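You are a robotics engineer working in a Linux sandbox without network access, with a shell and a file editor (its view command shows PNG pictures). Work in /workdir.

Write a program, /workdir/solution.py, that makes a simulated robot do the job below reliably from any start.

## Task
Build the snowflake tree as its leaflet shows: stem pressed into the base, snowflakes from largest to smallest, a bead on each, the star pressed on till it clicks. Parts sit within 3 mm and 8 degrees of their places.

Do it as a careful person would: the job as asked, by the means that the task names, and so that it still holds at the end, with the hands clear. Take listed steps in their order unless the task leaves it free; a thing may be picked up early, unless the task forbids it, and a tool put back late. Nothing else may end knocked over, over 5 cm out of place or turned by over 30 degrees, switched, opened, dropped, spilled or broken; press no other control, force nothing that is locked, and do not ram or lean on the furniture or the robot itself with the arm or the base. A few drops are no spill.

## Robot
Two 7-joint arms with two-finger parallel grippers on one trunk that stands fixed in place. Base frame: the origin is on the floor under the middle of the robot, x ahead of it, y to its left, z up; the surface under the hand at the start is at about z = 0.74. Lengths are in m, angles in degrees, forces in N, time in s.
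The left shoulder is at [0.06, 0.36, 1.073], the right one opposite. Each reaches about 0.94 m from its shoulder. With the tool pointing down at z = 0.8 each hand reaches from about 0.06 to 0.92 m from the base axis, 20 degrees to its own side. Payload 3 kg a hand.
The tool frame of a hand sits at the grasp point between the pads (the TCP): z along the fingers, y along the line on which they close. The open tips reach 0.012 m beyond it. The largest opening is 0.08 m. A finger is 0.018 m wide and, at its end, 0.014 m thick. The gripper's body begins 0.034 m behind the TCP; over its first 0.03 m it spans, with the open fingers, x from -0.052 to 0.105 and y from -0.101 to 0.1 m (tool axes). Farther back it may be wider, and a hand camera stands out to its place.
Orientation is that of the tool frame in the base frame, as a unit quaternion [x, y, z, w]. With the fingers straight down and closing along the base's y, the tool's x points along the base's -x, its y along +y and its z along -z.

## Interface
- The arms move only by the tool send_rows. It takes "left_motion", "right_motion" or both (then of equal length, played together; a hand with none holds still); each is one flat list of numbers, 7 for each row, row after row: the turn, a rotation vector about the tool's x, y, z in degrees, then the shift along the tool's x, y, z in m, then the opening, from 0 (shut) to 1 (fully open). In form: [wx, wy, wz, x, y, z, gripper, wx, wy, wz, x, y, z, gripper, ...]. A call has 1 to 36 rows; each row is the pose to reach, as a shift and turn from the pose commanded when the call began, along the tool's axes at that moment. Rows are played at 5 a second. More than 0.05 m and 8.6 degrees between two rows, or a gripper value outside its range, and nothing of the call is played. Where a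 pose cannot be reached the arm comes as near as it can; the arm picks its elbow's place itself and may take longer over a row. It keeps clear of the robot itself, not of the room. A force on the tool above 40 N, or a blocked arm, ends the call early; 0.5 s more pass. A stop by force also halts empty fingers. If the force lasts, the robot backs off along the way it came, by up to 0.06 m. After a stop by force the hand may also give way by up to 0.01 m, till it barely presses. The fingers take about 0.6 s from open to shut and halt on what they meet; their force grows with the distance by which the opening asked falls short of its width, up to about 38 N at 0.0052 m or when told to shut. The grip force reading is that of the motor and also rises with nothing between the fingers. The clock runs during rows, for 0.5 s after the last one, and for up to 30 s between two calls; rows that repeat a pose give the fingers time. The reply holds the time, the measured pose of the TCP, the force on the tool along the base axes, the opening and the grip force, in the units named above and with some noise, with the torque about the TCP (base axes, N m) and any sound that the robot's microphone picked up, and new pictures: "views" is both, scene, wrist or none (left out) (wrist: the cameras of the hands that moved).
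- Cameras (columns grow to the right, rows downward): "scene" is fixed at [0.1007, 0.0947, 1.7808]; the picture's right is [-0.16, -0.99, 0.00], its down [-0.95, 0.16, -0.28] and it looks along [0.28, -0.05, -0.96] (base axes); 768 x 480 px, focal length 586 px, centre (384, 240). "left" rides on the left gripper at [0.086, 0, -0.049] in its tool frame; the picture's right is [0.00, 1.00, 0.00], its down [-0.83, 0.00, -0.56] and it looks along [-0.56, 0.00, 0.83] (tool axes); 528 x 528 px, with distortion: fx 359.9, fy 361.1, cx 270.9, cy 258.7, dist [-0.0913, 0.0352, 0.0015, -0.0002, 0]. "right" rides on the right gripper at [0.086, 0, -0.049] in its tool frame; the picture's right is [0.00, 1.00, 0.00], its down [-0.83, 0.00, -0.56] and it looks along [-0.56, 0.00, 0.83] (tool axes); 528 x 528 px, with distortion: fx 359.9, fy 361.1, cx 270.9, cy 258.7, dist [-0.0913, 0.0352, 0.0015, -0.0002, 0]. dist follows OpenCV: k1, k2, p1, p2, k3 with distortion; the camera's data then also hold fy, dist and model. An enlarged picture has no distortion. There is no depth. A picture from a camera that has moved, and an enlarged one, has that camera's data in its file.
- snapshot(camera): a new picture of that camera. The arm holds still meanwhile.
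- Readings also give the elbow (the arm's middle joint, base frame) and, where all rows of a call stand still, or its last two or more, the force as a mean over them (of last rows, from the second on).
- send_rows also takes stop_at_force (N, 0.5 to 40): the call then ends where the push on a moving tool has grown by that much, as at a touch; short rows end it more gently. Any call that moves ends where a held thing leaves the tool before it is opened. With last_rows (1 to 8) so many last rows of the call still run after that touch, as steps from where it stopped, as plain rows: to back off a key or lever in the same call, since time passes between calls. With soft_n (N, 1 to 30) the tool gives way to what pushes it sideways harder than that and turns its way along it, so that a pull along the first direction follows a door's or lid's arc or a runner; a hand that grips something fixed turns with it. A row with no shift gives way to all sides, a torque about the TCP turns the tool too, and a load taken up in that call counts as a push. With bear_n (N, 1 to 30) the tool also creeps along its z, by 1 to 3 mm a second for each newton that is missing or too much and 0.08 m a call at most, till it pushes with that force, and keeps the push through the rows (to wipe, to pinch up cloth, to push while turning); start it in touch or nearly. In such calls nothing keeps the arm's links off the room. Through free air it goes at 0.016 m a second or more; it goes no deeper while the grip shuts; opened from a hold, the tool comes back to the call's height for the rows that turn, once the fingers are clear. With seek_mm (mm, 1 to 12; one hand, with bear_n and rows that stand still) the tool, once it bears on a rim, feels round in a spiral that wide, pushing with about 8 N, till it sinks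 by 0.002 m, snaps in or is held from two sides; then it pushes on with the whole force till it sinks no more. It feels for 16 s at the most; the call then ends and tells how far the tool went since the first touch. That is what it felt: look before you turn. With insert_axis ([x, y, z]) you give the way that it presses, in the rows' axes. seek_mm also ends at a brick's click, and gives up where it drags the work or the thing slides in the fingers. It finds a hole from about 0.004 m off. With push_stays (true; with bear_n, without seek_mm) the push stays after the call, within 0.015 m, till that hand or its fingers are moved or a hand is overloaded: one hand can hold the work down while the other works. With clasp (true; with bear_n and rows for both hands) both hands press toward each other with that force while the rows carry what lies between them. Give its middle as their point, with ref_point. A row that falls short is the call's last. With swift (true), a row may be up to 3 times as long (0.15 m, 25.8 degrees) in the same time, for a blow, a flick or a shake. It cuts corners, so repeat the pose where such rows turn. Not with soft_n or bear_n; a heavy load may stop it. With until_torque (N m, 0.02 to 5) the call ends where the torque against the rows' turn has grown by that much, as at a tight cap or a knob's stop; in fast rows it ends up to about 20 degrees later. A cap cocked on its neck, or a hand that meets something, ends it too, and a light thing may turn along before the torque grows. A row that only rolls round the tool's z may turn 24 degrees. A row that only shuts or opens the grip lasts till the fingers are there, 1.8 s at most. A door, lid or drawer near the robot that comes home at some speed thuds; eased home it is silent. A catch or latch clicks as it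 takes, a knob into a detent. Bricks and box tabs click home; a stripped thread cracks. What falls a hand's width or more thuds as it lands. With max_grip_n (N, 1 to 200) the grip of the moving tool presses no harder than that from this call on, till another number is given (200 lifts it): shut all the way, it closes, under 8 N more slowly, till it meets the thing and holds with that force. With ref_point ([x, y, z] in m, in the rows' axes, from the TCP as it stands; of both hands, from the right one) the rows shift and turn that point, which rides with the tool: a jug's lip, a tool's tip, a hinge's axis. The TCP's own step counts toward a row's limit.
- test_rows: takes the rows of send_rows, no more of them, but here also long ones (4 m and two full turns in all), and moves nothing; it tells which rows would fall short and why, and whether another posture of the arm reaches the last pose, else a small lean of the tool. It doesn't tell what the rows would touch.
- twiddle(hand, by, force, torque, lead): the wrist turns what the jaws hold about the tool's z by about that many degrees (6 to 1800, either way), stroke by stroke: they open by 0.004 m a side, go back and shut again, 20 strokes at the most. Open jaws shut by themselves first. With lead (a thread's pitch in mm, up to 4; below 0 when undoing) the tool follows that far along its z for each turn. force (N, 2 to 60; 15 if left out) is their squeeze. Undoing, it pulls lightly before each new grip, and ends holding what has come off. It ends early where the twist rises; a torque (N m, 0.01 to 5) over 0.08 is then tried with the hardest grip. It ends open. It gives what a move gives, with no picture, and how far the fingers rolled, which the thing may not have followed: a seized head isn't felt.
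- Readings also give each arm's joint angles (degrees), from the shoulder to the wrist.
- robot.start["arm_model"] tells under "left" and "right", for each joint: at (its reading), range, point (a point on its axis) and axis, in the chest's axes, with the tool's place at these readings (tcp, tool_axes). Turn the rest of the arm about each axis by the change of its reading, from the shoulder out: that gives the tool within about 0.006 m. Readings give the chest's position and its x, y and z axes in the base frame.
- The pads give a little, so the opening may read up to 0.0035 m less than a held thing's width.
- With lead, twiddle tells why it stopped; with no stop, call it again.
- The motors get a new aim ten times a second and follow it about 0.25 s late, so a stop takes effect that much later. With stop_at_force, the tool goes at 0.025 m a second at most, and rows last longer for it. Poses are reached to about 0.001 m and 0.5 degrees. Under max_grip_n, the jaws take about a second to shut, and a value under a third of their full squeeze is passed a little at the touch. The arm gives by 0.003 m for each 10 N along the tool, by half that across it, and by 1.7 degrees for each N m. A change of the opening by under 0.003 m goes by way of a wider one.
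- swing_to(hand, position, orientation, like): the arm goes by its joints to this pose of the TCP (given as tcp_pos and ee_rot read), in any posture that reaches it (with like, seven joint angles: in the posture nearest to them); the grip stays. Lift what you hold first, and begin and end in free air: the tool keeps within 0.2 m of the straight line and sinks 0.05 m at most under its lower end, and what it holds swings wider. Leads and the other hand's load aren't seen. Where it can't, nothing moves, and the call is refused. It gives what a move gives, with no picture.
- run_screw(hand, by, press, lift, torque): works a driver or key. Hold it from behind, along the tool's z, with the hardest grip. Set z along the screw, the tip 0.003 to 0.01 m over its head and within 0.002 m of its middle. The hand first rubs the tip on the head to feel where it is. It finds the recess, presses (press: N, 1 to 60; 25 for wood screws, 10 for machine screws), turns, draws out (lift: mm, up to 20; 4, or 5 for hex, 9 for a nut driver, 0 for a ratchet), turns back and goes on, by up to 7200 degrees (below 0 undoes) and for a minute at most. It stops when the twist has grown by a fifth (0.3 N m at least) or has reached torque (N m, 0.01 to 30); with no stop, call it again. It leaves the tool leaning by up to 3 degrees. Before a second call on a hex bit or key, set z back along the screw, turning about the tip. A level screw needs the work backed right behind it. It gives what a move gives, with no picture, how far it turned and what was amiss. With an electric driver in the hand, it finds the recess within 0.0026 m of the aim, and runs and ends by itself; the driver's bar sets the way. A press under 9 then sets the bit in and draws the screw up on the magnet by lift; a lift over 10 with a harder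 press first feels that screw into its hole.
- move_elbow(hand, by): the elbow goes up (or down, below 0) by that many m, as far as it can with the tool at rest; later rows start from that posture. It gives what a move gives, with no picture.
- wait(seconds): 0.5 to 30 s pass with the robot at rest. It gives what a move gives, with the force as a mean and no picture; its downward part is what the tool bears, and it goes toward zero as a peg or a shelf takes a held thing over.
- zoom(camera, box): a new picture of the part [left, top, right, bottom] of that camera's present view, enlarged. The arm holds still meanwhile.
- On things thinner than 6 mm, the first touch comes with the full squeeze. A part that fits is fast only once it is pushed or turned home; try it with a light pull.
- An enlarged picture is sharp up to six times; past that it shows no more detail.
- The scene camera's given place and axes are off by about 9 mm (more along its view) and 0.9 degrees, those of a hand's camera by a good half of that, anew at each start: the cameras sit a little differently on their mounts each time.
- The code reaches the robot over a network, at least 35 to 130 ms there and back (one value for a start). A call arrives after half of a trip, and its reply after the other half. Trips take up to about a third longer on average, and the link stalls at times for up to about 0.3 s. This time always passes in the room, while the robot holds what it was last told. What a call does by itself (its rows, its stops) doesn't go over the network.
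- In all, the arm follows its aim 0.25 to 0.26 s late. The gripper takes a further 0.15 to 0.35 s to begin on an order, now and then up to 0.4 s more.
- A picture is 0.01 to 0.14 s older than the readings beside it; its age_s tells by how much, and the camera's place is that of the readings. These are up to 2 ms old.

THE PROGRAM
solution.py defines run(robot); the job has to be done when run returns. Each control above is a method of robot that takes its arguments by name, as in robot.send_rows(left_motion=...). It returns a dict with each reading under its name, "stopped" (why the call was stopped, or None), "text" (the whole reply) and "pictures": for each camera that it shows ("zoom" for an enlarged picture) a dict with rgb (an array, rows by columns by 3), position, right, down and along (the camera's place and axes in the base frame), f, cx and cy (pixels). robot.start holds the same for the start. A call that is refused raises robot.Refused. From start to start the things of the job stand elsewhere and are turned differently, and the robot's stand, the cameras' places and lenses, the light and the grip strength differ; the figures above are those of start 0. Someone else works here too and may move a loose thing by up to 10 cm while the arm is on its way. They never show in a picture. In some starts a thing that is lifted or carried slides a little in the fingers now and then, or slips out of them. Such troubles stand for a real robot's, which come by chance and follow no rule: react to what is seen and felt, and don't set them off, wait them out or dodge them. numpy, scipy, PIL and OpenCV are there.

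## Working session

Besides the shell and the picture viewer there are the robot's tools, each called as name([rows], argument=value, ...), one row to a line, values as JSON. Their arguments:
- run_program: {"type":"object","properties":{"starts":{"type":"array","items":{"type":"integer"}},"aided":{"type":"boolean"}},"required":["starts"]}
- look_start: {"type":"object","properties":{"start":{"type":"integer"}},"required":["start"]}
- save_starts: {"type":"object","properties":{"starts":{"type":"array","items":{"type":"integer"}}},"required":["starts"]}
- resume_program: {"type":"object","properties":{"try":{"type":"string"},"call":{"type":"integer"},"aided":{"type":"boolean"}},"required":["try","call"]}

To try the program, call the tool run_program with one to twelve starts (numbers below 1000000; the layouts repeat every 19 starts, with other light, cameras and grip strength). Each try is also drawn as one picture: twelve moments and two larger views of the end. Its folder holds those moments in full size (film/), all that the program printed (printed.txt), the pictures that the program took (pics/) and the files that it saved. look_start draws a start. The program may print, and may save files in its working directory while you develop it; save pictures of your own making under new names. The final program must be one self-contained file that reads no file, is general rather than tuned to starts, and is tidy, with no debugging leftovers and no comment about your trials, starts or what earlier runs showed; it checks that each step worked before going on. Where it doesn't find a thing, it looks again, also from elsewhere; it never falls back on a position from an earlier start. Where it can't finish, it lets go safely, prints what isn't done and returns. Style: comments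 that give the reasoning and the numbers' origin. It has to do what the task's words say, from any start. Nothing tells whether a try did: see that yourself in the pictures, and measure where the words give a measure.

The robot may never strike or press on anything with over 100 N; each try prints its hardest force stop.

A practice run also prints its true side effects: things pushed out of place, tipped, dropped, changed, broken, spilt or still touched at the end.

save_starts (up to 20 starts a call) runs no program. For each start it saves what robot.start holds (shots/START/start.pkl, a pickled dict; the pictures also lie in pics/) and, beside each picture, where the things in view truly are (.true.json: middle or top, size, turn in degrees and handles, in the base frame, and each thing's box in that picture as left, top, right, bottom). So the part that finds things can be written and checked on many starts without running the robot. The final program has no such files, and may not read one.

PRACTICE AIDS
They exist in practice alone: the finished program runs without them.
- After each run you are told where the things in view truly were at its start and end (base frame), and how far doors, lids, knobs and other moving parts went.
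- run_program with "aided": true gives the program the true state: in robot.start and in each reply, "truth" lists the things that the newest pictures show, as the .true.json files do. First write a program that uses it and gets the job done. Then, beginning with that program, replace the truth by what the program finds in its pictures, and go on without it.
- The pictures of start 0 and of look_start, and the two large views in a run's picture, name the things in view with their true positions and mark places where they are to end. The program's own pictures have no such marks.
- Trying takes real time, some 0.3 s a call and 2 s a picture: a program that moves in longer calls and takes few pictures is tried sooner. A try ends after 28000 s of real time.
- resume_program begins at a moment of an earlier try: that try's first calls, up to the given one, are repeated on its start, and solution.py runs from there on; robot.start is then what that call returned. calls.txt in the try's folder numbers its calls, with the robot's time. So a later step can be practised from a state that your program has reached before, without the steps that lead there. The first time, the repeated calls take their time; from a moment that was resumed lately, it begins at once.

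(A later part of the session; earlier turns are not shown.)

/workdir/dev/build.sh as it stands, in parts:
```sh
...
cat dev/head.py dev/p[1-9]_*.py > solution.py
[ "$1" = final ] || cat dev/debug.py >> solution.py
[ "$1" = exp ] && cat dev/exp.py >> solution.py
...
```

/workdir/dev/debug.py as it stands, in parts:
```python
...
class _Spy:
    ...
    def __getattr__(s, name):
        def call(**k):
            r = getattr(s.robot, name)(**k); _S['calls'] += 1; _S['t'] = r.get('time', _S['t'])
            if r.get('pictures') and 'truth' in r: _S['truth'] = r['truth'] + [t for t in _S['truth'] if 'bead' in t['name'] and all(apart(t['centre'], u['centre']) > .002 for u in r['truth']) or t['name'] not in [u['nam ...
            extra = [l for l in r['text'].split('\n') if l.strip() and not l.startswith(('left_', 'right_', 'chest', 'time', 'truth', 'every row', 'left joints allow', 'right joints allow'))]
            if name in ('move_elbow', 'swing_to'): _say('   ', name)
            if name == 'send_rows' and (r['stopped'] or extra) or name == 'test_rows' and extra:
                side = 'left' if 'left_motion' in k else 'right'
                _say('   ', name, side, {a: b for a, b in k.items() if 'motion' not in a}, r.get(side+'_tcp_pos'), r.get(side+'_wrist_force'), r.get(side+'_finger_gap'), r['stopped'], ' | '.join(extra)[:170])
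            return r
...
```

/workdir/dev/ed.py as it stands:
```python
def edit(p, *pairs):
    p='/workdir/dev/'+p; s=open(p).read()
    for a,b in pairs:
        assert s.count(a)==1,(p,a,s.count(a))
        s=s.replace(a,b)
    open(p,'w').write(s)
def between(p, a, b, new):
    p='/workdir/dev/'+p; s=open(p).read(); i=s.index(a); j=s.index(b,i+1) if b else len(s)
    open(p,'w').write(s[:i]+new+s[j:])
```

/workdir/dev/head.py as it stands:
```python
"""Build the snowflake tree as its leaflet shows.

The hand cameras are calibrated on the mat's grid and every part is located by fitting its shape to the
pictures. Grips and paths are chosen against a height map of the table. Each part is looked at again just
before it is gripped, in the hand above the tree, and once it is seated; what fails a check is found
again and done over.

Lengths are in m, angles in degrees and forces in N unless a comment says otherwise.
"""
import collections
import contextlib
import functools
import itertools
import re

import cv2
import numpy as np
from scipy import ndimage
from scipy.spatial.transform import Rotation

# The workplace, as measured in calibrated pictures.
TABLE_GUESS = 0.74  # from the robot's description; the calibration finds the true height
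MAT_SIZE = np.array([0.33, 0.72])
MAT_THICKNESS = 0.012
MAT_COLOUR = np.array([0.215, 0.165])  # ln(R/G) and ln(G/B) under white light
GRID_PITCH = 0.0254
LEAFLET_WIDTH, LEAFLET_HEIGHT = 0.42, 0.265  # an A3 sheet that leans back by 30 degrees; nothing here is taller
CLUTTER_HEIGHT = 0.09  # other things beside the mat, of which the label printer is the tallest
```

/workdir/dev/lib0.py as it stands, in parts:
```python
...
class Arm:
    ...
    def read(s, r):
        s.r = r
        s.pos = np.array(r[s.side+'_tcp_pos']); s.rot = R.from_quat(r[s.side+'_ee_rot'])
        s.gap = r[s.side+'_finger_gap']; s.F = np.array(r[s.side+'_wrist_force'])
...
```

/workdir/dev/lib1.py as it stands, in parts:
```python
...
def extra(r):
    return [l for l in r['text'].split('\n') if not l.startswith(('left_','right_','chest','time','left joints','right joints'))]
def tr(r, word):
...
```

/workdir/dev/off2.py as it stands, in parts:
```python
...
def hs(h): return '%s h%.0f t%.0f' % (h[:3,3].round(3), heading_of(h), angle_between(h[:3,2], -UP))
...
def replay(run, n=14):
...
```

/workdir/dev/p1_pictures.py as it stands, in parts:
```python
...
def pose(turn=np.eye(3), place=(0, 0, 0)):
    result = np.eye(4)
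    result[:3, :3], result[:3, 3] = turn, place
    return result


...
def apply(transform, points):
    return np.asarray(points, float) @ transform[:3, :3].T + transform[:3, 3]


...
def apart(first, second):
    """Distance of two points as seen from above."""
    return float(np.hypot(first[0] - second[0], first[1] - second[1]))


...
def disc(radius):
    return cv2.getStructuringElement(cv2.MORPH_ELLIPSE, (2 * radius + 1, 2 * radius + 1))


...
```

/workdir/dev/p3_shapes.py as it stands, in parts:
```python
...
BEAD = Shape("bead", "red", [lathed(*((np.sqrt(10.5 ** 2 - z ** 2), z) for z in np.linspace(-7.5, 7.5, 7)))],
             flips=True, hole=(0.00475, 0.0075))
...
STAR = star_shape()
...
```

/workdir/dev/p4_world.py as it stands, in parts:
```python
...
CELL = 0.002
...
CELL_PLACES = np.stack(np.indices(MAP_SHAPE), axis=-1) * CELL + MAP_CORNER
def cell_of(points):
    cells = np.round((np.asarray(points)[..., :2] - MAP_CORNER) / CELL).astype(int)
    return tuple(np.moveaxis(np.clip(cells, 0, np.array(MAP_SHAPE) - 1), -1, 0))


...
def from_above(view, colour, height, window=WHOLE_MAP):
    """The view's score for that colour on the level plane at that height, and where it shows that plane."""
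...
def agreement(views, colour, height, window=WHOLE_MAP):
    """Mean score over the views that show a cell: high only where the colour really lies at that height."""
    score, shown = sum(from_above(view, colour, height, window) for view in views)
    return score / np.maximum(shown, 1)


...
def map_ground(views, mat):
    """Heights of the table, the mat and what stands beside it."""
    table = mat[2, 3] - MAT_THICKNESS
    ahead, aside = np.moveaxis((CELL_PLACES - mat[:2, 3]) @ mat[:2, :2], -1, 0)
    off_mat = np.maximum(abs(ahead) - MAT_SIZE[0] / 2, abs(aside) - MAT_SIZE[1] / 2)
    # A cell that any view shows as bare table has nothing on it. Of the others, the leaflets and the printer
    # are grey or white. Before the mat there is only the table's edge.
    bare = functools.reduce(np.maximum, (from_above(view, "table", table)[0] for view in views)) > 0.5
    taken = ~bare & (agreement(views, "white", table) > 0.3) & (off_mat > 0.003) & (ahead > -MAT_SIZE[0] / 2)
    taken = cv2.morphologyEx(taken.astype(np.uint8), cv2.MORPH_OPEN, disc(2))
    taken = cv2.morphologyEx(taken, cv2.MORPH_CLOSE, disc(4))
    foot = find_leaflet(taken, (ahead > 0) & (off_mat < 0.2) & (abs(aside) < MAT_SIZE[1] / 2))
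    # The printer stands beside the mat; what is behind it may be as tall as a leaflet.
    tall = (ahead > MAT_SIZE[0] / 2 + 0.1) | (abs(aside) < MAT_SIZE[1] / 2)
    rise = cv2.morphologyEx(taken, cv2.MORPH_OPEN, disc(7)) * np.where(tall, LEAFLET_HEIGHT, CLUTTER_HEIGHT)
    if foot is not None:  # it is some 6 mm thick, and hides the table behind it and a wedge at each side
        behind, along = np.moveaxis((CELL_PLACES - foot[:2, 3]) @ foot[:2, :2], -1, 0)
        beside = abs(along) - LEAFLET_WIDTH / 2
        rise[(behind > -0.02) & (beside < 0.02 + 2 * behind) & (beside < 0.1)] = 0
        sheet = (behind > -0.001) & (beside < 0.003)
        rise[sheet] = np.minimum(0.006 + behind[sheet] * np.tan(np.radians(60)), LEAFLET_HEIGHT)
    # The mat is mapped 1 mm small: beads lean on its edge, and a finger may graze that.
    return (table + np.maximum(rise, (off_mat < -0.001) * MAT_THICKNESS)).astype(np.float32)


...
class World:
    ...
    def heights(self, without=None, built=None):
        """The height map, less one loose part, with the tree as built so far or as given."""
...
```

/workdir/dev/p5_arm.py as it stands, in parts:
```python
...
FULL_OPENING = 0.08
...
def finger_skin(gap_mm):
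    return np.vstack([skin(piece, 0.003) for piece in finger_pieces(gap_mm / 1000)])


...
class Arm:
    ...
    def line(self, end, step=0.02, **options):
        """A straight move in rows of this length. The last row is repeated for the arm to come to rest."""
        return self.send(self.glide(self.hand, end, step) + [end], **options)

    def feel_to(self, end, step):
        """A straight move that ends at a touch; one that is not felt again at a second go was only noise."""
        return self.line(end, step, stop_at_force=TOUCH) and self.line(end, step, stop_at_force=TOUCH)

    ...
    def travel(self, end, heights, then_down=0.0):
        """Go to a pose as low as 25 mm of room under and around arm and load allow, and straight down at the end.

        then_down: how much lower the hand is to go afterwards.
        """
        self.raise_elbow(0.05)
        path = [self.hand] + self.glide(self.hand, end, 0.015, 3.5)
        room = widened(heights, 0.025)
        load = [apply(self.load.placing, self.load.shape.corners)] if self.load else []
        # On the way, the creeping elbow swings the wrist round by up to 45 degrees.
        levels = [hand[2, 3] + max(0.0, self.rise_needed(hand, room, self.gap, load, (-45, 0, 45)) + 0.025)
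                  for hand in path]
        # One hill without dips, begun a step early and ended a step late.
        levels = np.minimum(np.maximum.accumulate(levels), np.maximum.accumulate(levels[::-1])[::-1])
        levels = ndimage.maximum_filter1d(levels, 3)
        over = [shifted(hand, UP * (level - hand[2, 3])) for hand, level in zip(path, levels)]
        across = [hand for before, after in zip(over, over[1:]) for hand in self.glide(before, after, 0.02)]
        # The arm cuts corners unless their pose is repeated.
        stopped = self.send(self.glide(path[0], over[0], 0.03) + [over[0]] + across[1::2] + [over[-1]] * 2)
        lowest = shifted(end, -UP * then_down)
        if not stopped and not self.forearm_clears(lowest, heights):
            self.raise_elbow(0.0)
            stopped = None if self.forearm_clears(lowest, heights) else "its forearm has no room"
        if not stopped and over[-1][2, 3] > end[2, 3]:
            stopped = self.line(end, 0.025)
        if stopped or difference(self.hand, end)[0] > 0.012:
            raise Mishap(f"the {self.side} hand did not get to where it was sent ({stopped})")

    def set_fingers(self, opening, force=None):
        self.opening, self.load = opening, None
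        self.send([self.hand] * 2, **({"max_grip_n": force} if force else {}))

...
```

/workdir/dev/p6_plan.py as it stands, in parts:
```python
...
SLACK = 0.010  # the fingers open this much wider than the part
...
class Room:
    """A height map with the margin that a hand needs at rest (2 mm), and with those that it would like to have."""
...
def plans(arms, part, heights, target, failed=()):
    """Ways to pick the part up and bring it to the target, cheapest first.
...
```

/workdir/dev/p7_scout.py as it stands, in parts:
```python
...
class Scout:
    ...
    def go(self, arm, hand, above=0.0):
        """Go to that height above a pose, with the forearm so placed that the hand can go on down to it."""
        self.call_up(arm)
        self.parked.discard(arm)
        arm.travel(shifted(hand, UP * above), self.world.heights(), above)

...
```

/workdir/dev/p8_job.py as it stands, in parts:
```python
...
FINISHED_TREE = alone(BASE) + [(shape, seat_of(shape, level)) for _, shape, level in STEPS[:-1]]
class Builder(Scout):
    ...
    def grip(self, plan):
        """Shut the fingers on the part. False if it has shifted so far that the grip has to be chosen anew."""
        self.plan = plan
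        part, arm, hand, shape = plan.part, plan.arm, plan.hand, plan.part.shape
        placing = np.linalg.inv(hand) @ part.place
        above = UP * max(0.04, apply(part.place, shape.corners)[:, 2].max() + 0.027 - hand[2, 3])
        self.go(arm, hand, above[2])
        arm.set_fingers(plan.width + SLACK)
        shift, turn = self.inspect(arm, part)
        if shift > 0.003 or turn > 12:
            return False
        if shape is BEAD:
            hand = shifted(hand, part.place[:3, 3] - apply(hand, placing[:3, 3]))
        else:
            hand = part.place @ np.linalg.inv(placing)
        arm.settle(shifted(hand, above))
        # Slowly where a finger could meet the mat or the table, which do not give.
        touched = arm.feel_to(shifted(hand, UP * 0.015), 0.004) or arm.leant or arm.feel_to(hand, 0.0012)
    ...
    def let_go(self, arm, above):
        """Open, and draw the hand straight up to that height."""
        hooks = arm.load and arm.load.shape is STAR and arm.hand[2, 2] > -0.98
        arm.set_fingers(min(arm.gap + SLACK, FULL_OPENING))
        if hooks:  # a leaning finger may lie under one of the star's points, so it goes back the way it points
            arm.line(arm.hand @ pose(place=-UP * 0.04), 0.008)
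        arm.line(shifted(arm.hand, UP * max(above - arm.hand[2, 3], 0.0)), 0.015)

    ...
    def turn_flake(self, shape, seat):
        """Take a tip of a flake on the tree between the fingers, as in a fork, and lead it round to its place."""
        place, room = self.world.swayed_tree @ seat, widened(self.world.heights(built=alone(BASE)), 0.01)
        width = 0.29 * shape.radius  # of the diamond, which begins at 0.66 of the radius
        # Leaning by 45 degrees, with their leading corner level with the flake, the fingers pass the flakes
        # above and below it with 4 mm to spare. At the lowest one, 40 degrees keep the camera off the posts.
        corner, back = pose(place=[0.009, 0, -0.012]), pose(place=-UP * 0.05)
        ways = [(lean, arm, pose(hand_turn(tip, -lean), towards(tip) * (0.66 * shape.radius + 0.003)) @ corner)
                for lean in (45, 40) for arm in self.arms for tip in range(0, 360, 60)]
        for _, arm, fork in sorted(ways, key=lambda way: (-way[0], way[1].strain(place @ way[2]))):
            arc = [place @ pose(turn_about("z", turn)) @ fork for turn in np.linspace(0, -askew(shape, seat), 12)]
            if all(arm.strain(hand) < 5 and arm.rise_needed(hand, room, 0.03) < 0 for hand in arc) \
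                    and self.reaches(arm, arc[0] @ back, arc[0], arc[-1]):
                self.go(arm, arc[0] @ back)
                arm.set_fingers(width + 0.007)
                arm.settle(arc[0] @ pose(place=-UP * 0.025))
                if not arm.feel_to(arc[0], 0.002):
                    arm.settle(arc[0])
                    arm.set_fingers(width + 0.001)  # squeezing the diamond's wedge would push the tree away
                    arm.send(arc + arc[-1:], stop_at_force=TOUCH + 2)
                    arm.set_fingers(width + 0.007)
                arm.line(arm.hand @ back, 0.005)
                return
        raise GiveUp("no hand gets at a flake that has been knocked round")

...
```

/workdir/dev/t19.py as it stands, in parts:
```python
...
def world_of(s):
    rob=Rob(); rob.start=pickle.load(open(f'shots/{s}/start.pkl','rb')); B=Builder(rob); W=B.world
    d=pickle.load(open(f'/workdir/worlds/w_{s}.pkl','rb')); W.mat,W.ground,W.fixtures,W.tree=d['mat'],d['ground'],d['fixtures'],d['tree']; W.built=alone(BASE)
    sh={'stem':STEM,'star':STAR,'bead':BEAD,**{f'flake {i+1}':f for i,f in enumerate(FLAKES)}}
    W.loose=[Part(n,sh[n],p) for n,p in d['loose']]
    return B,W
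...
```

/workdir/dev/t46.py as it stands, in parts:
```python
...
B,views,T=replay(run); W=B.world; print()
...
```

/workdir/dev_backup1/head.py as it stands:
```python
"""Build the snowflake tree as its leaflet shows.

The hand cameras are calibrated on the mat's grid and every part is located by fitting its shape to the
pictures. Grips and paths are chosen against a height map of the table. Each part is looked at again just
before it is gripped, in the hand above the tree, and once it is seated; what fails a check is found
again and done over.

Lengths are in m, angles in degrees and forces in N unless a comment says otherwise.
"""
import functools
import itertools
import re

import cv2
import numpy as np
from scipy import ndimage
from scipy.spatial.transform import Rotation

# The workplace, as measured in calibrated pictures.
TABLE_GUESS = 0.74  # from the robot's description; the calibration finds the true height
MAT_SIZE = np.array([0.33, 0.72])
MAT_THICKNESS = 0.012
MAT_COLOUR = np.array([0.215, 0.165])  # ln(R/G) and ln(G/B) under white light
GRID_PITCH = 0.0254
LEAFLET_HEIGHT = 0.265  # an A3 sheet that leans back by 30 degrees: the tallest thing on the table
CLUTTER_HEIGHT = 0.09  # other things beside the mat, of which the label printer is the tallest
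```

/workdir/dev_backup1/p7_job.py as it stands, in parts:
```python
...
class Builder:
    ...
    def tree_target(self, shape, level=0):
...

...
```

View /tmp/m.png

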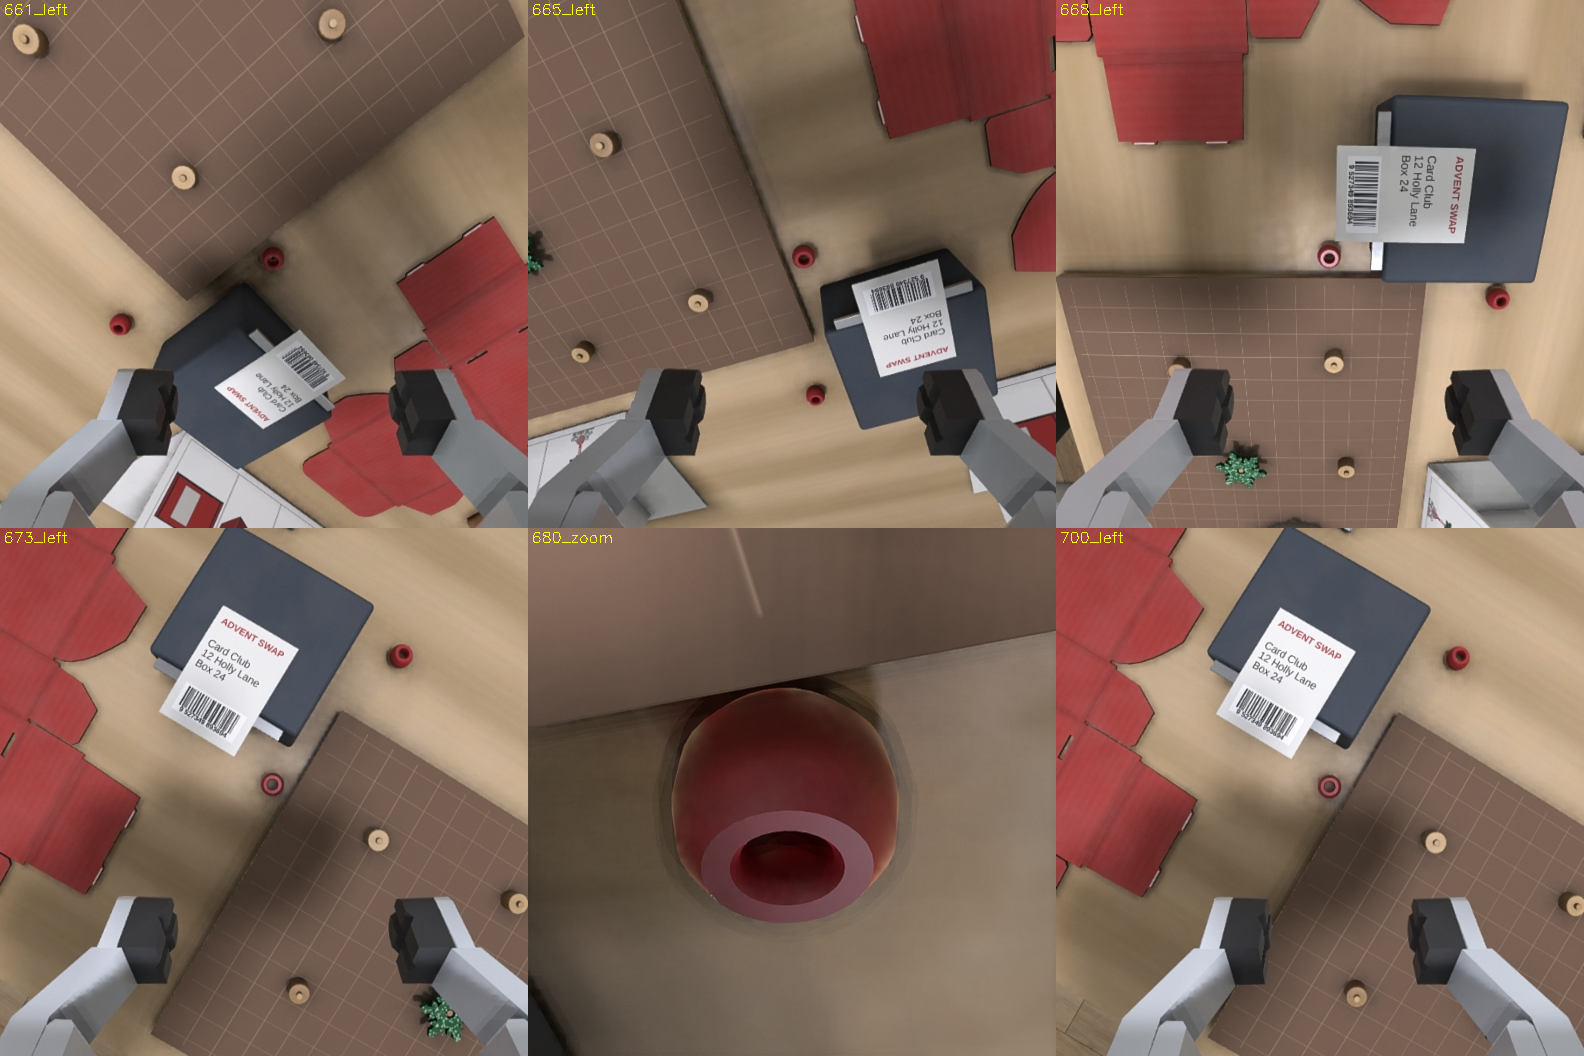

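```bash
cd /workdir; python - <<'EOF'
import cv2, json, numpy as np
def load(n):
    j=json.load(open(f'runs/030_start335/pics/{n}_left.json')); im=cv2.imread(f'runs/030_start335/pics/{n}_left.png')
    K=np.array([[j['f'],0,j['cx']],[0,j['fy'],j['cy']],[0,0,1]]); return j,cv2.undistort(im,K,np.array(j['dist'],float)),K
out=[]
for z in (0.74,0.8145):
  row=[]
  for n in (661,665,668,673):
    j,im,K=load(n); R=np.column_stack([j['right'],j['down'],j['along']]); p=np.array(j['position'])
    s=0.0005; x0,y0=0.60,0.41
    # rows: x, cols: y
    plane=np.column_stack([[0,s,0],[s,0,0],np.array([x0,y0,z])-p])
    w=cv2.warpPerspective(im,K@R.T@plane,(380,400),flags=cv2.INTER_CUBIC|cv2.WARP_INVERSE_MAP)
    for v in np.arange(0.6,0.8,0.02):
        r=int(round((v-x0)/s)); cv2.line(w,(0,r),(380,r),(0,255,0),1); cv2.putText(w,'%.2f'%v,(0,r+12),0,.4,(0,255,255))
    for v in np.arange(0.42,0.6,0.02):
        c=int(round((v-y0)/s)); cv2.line(w,(c,0),(c,400),(0,255,0),1); cv2.putText(w,'%.2f'%v,(c,398),0,.4,(0,255,255))
    row.append(w)
  out.append(np.hstack(row))
cv2.imwrite('/tmp/m.png',np.vstack(out))
EOF
cat dev/t46.py; cat dev/off2.py | head -60
```

```text
exec(open('/workdir/dev/off2.py').read())
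run=sys.argv[1]
B,views,T=replay(run); W=B.world; print()
W.ground=map_ground(views,W.mat)
cv2.imwrite('/tmp/h.png',hmap(W.ground))
print([(t['name'],t['centre'],t['size']) for t in T if 'label' in t['name']])
B.unfound=([("base", BASE), ("stem", STEM), ("star", STAR)] + [("bead", BEAD)] * 7+ [(f"flake {l + 1}", f) for l, f in enumerate(FLAKES)])
B.find_in(views, W.on_mat(CELL_PLACES,0.15)); print(B.unfound)
for p in W.loose: W.note_fixture(p)
bead=min(W.loose,key=lambda p:apart(p.place[:3,3],(.63,.449))); print(bead.place[:3,3])
W.loose=[p for p in W.loose if p is bead or p.shape is STAR]; W.built=FINISHED_TREE[:-1]
for p in plans(B.arms,bead,W.heights(bead),B.tree_target(BEAD,6))[:6]: print(p.arm.side,hs(p.hand),p.hand[:3,2].round(2),round(p.cost,1))
# replay a run's survey offline
exec(open('/workdir/dev/off.py').read())
for f in ('p5_arm','p6_plan','p7_scout','p8_job'): exec(open(f'/workdir/dev/{f}.py').read())
import pickle, re as _re
class Rob: Refused=KeyError
def hs(h): return '%s h%.0f t%.0f' % (h[:3,3].round(3), heading_of(h), angle_between(h[:3,2], -UP))
def hmap(H): return cv2.applyColorMap((np.sqrt(np.clip((H-.735)/.3,0,1))*255).astype(np.uint8),cv2.COLORMAP_TURBO)[::-1,::-1][:550]
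def replay(run, n=14):
    s=int(run.split('start')[1]); rob=Rob(); rob.start=pickle.load(open(f'shots/{s%19}/start.pkl','rb')); B=Builder(rob)
    fs=[f for f in sorted(glob.glob(f'runs/{run}/pics/*.png')) if not _re.search('/000_|scene|zoom',f)][:n]
    views=[]; own={'left':[],'right':[]}
    for f in fs:
        side='left' if 'left' in f else 'right'; arm=B.arms[side=='right']; v=View(pic(f),arm.lens)
        hand=v.given@np.linalg.inv(arm.mount); arm.readings[side+'_tcp_pos']=hand[:3,3]; arm.readings[side+'_ee_rot']=Rotation.from_matrix(hand[:3,:3]).as_quat()
        arm.hide_in(v)
        if not own[side]: v.learn_cast()
        own[side].append(v); views.append(v)
    res=[calibrate(own[a.side][1:],a.lens) for a in B.arms]
    for a in B.arms: a.lens.doubt=.0008
    h,t,_=np.mean(res,axis=0); m=find_mat(views,h)
    m=pose(turn_about('z',wrapped(t,90)),[*(m[:2,3]+[.012,-.012]),h])
    for reach in (.02,.005): m,q=fit(alone(MAT),m,views,[0.01,0.01,0.1,20,20,0.01],reach=reach)
    B.world.mat=m; print('mat',m[:3,3],'%.2f q %.2f'%(bearing(m[:3,0]),q),end=' ')
    return B,views,truth(s)
```

View /tmp/m.png

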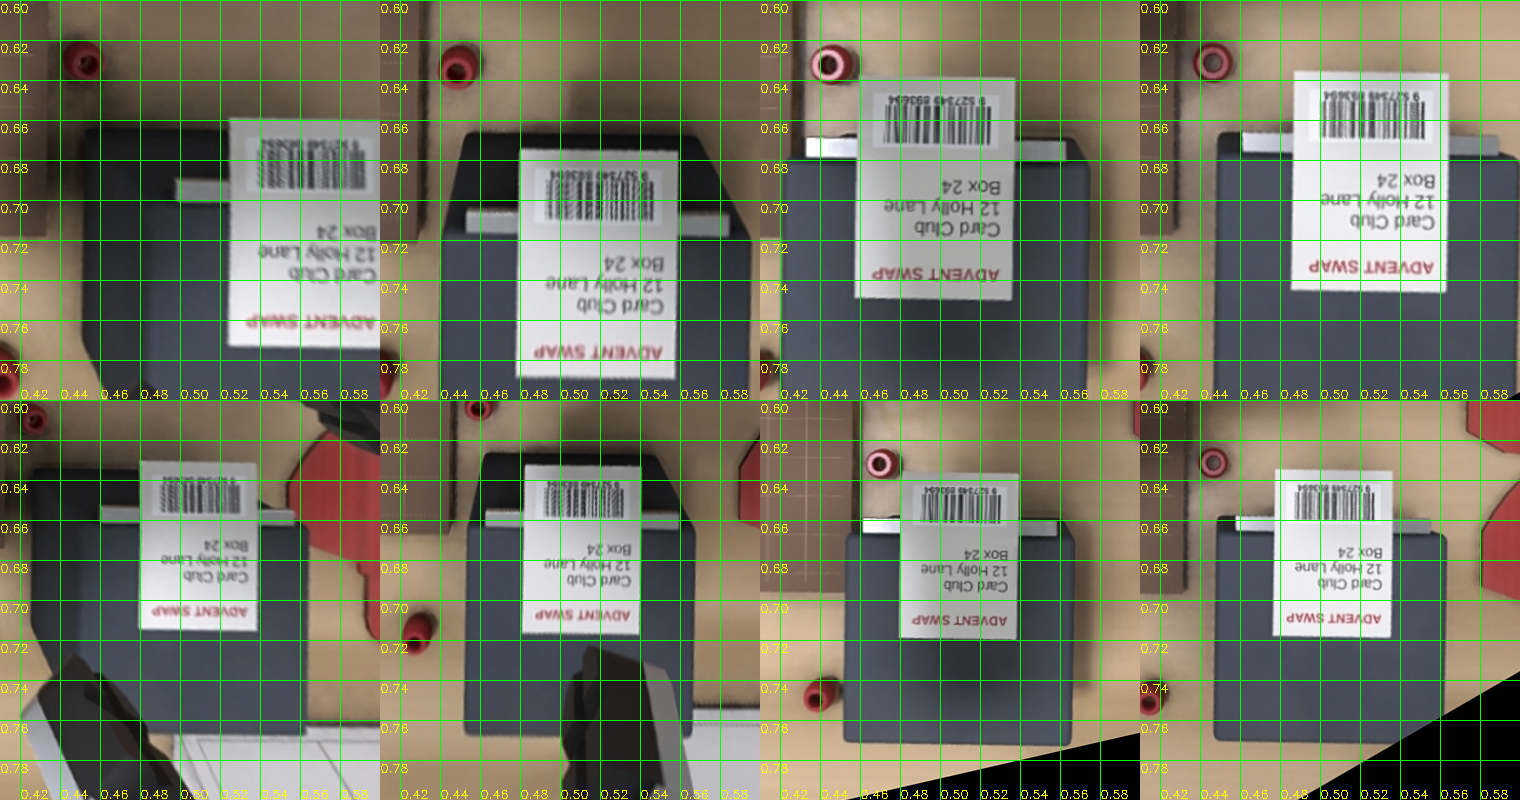

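```bash
cd /workdir; sed -n 1,110p dev/p1_pictures.py | grep -n "def score" -A28; grep -n "COLOURS" -B1 -A12 dev/p1_pictures.py | head -50; cat > dev/t49.py <<'EOF'
exec(open('/workdir/dev/off2.py').read())
rows=[]
for run in sys.argv[1:]:
    B,views,T=replay(run); W=B.world; print()
    G=map_ground(views,W.mat); table=W.mat[2,3]-MAT_THICKNESS
    c=np.array(cell_of(apply(W.mat,[.12,.36,0]))); win=np.s_[c[0]-35:c[0]+80,c[1]-25:c[1]+90]
    ims=[cv2.applyColorMap((np.sqrt(np.clip((G[win]-.735)/.3,0,1))*255).astype(np.uint8),cv2.COLORMAP_TURBO)]
    for h in (0,.075):
        bare=functools.reduce(np.maximum,(from_above(v,'table',table+h)[0] for v in views))
        ims.append((np.clip(np.dstack([agreement(views,'white',table+h)[win],(bare<=.5)[win]*.5,bare[win]*0]),0,1)*255).astype(np.uint8))
    out=[]
    for im in ims:
        im=cv2.resize(im,None,fx=4,fy=4,interpolation=cv2.INTER_NEAREST); o=CELL_PLACES[win][0,0]-CELL/2
        if int(run.split('start')[1])%19==12:
          for x0,x1,y0,y1 in ((.665,.77,.452,.567),(.657,.665,.461,.558),(.633,.718,.479,.539)):
            f=lambda x,y:(int((y-o[1])/CELL*4),int((x-o[0])/CELL*4)); cv2.rectangle(im,f(x0,y0),f(x1,y1),(0,0,255),1)
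        out.append(im)
    rows.append(np.hstack(out))
cv2.imwrite('/tmp/m.png',np.vstack(rows))
EOF
python dev/t49.py 030_start335 030_start12
```

```text
178-            warm, yellow = np.moveaxis(ratios - self.lens.cast, -1, 0)
179:            self.scores[colour] = COLOURS[colour](warm, yellow)
180-        return self.scores[colour]
181-
182-
183:COLOURS = {
184-    "mat": lambda warm, yellow: ramp(np.hypot(warm - MAT_COLOUR[0], yellow - MAT_COLOUR[1]), 0.09, 0.02),
185-    "table": lambda warm, yellow: ramp(np.hypot(warm - 0.14, yellow - 0.25), 0.10, 0.04),
186-    "white": lambda warm, yellow: ramp(np.hypot(warm, yellow), 0.20, 0.04),
187-    "tinted": lambda warm, yellow: ramp(np.hypot(warm, yellow), 0.04, 0.30),
188-    "green": lambda warm, yellow: ramp(warm, 0.10, -0.14),
189-    "red": lambda warm, yellow: ramp(warm - yellow, 0.10, 0.45),
190-    "wood": lambda warm, yellow: ramp(yellow, 0.19, 0.33) * ramp(warm, 0.02, 0.12),
191-    "gold": lambda warm, yellow: ramp(yellow - warm, 0.10, 0.32),
192-}
193-
194-
mat [0.55   0.0695 0.751 ] -0.03 q 0.90 
mat [0.5503 0.0707 0.7511] -0.02 q 0.90 
```

View /tmp/m.png

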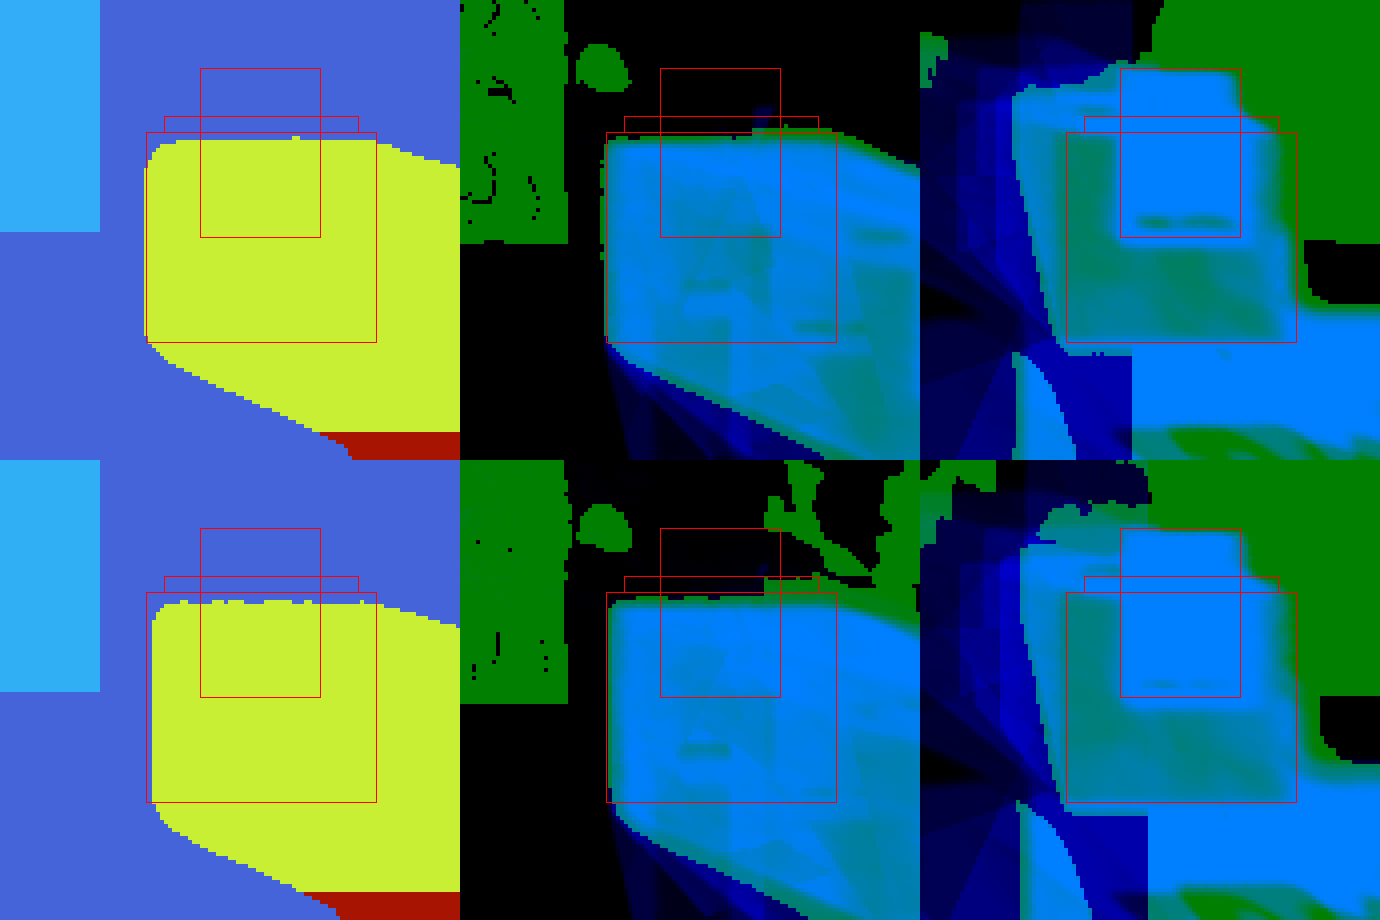

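```bash
cd /workdir; cp -r dev dev_backup7; python - <<'EOF'
exec(open('dev/ed.py').read())
edit('p4_world.py', ("""    rise = cv2.morphologyEx(taken, cv2.MORPH_OPEN, disc(7)) * np.where(tall, LEAFLET_HEIGHT, CLUTTER_HEIGHT)
""", """    solid = cv2.morphologyEx(taken, cv2.MORPH_OPEN, np.ones((13, 13)))  # a square, to keep the printer's corners
    printer = cv2.dilate(solid * ~tall, np.ones((5, 5)))  # blur takes up to 4 mm off its outline
    # The table shows under its tear bar and its label, so these are added from their measures.
    for inset, jut in np.round(PRINTER_OVERHANGS / CELL).astype(int):
        solid |= cv2.dilate(cv2.erode(printer, np.ones((1, 2 * inset + 1))), np.ones((jut + 1, 1)), anchor=(0, 0))
    rise = (solid | printer) * np.where(tall, LEAFLET_HEIGHT, CLUTTER_HEIGHT)
"""))
edit('head.py', ("""of which the label printer is the tallest
""", """of which the label printer is the tallest
PRINTER_OVERHANGS = np.array([(0.008, 0.008), (0.026, 0.032)])  # how far in from its sides, and out from its front
"""))
edit('p5_arm.py', ("stopped = self.line(end, 0.025)\n", "stopped = self.feel_to(end, 0.005)\n"),
 ("allow, and straight down at the end.", "allow, and feel down at the end."))
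edit('p8_job.py', ("""        self.go(arm, hand, above[2])
        arm.set_fingers(plan.width + SLACK)
""", """        arm.set_fingers(plan.width + SLACK)
        self.go(arm, hand, above[2])
"""), ("""                self.go(arm, arc[0] @ back)
                arm.set_fingers(width + 0.007)
""", """                arm.set_fingers(width + 0.007)
                self.go(arm, arc[0] @ back)
"""), ('''        """Open, and draw the hand straight up to that height."""''', '''        """Open the fingers if they are shut, and draw the hand straight up to that height."""'''),
("arm.set_fingers(min(arm.gap + SLACK, FULL_OPENING))", "arm.set_fingers(arm.opening or min(arm.gap + SLACK, FULL_OPENING))"))
edit('debug.py', ("if not l.startswith(", "if not l.startswith(")) if False else None
edit('debug.py', ("'truth', 'every row',", "'truth', 'every row', 'stops so far',"))
EOF
python dev/t49.py 030_start335 030_start12; for r in 030_start335 030_start12; do python dev/t46.py $r; done; python - <<'EOF'
import pickle,glob,numpy as np
for f in sorted(glob.glob('/workdir/worlds/w_*.pkl')):
    m=pickle.load(open(f,'rb'))['mat']; print(f[-8:], m[:2,3].round(3), round(np.degrees(np.arctan2(m[1,0],m[0,0])),2), end=' | ')
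EOF
```

```text
mat [0.55   0.0695 0.751 ] -0.03 q 0.90 
mat [0.5503 0.0707 0.7511] -0.02 q 0.90 
mat [0.55   0.0695 0.751 ] -0.03 q 0.90 
[]
[]
[0.631  0.4477 0.7465]
left [0.631 0.446 0.758] h75 t40 [ 0.17  0.62 -0.77] 22.5
left [0.631 0.446 0.757] h75 t30 [ 0.13  0.48 -0.87] 23.9
mat [0.5503 0.0707 0.7511] -0.02 q 0.90 
[]
[]
[0.6309 0.4494 0.7466]
left [0.63  0.447 0.757] h75 t40 [ 0.17  0.62 -0.77] 20.4
left [0.631 0.448 0.757] h75 t30 [ 0.13  0.48 -0.87] 24.0
/w_0.pkl [0.45  0.021] 0.01 | /w_1.pkl [ 0.649 -0.13 ] -0.0 | w_10.pkl [0.55  0.019] -0.1 | w_12.pkl [0.55  0.071] -0.07 | w_13.pkl [ 0.55  -0.129] 0.01 | w_14.pkl [ 0.499 -0.03 ] 0.01 | w_15.pkl [0.451 0.02 ] 0.02 | w_16.pkl [ 0.649 -0.08 ] 0.02 | w_18.pkl [0.449 0.07 ] 0.03 | /w_2.pkl [ 0.6  -0.03] 0.05 | /w_3.pkl [0.699 0.02 ] -0.02 | /w_4.pkl [0.6   0.021] 0.03 | /w_5.pkl [0.499 0.019] 0.08 | /w_6.pkl [ 0.65 -0.03] 0.06 | /w_7.pkl [ 0.65  -0.029] 0.13 | /w_8.pkl [ 0.55 -0.08] 0.02 | /w_9.pkl [ 0.651 -0.08 ] 0.01 | 
```

View /tmp/m.png

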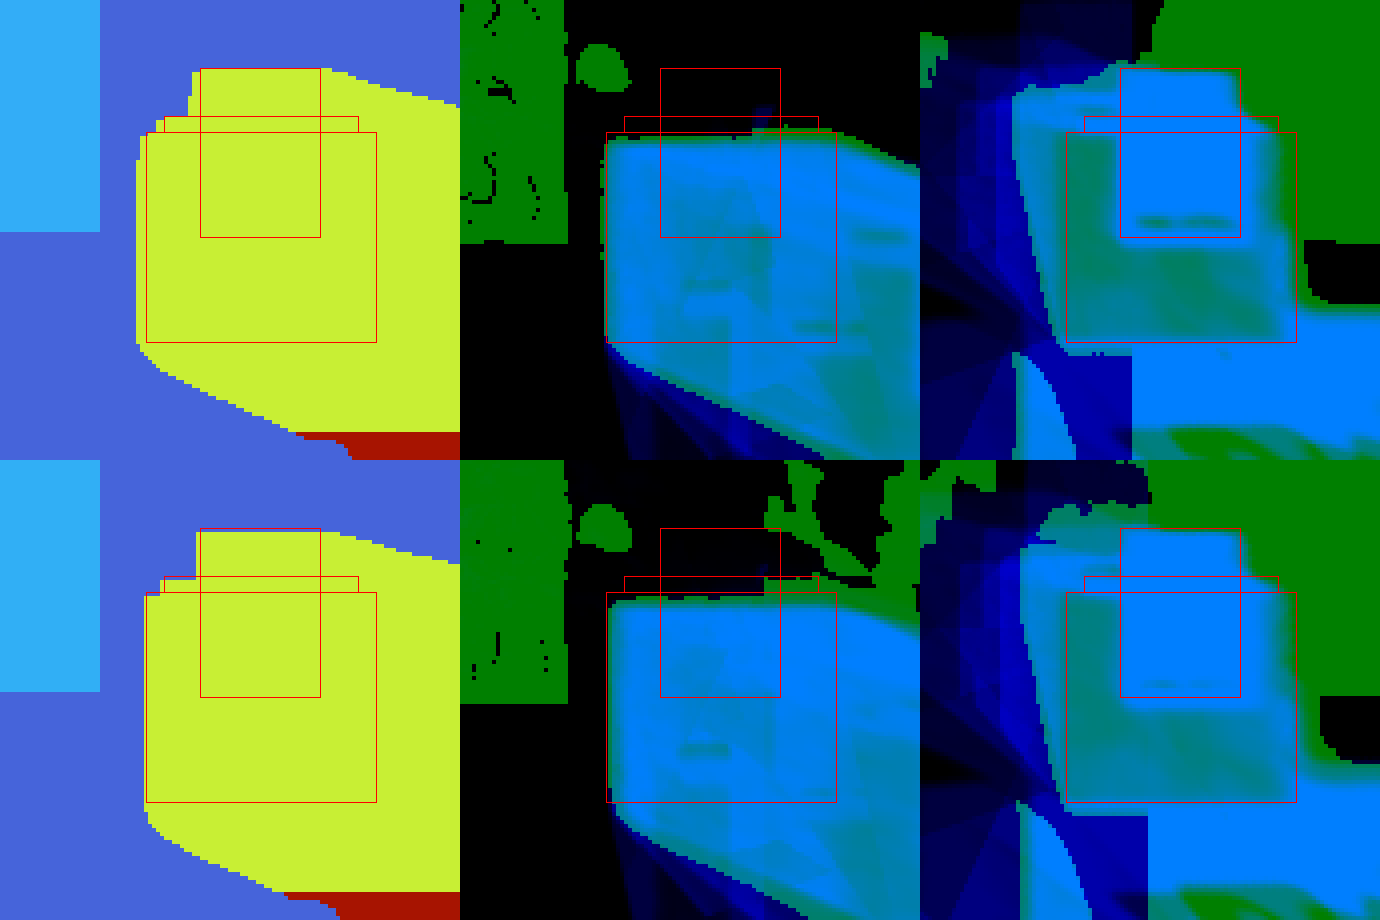

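```bash
cd /workdir; cat > dev/t50.py <<'EOF'
exec(open('/workdir/dev/t19.py').read())
import time
B,W=world_of(12)
bead=min(W.loose,key=lambda p:apart(p.place[:3,3],(.63,.449))); bead.place=pose(place=[.63,.449,.7465])
W.loose=[p for p in W.loose if p is bead or p.shape is STAR]; W.built=FINISHED_TREE[:-1]
X,Y=np.moveaxis(CELL_PLACES,-1,0); table=W.mat[2,3]-MAT_THICKNESS
G=W.ground.copy(); G[(X>.6)&(X<.8)&(Y>.44)]=table
def true(dx,dy):
    g=G.copy()
    for x0,x1,y0,y1 in ((.665,.77,.452,.567),(.657,.665,.461,.558),(.633,.718,.479,.539)): g[(X>=x0-dx-1e-6)&(X<x1)&(Y>=y0-dy-1e-6)&(Y<y1)]=table+.09
    return g
W.ground=true(0,0); T=Room(W.heights(bead))
def clear(p):
    m=(T.tight*0+(W.ground>table+.05)).astype(np.uint8); m=(true(0,0)>table+.05)&(Y>.44)
    D=ndimage.distance_transform_edt(~m)*2
    P=apply(p.hand,np.vstack([p.arm.body,finger_skin(31)])); P=P[P[:,2]<.816]; return D[cell_of(P)].min()
for dx,dy in ((0,0),(2,2),(1,5),(3,5),(5,5),(5,7),(7,7),(9,9)):
    W.ground=true(dx/1e3,dy/1e3); t=time.time()
    r=plans(B.arms,bead,W.heights(bead),B.tree_target(BEAD,6))
    print(dx,dy,len(r),['%s c%.1f clr %.0f'%(hs(p.hand),p.cost,clear(p)) for p in r[:3]],'%.1fs'%(time.time()-t),flush=True)
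EOF
python dev/t50.py
```

```text
0 0 4 ['[0.63  0.447 0.757] h75 t40 c18.5 clr 4', '[0.63  0.448 0.757] h75 t30 c24.1 clr 4', '[0.63  0.444 0.757] h90 t40 c25.2 clr 4'] 2.7s
2 2 0 [] 2.4s
1 5 0 [] 2.4s
3 5 0 [] 2.4s
5 5 0 [] 2.4s
5 7 0 [] 2.4s
7 7 0 [] 2.4s
9 9 0 [] 2.4s
```

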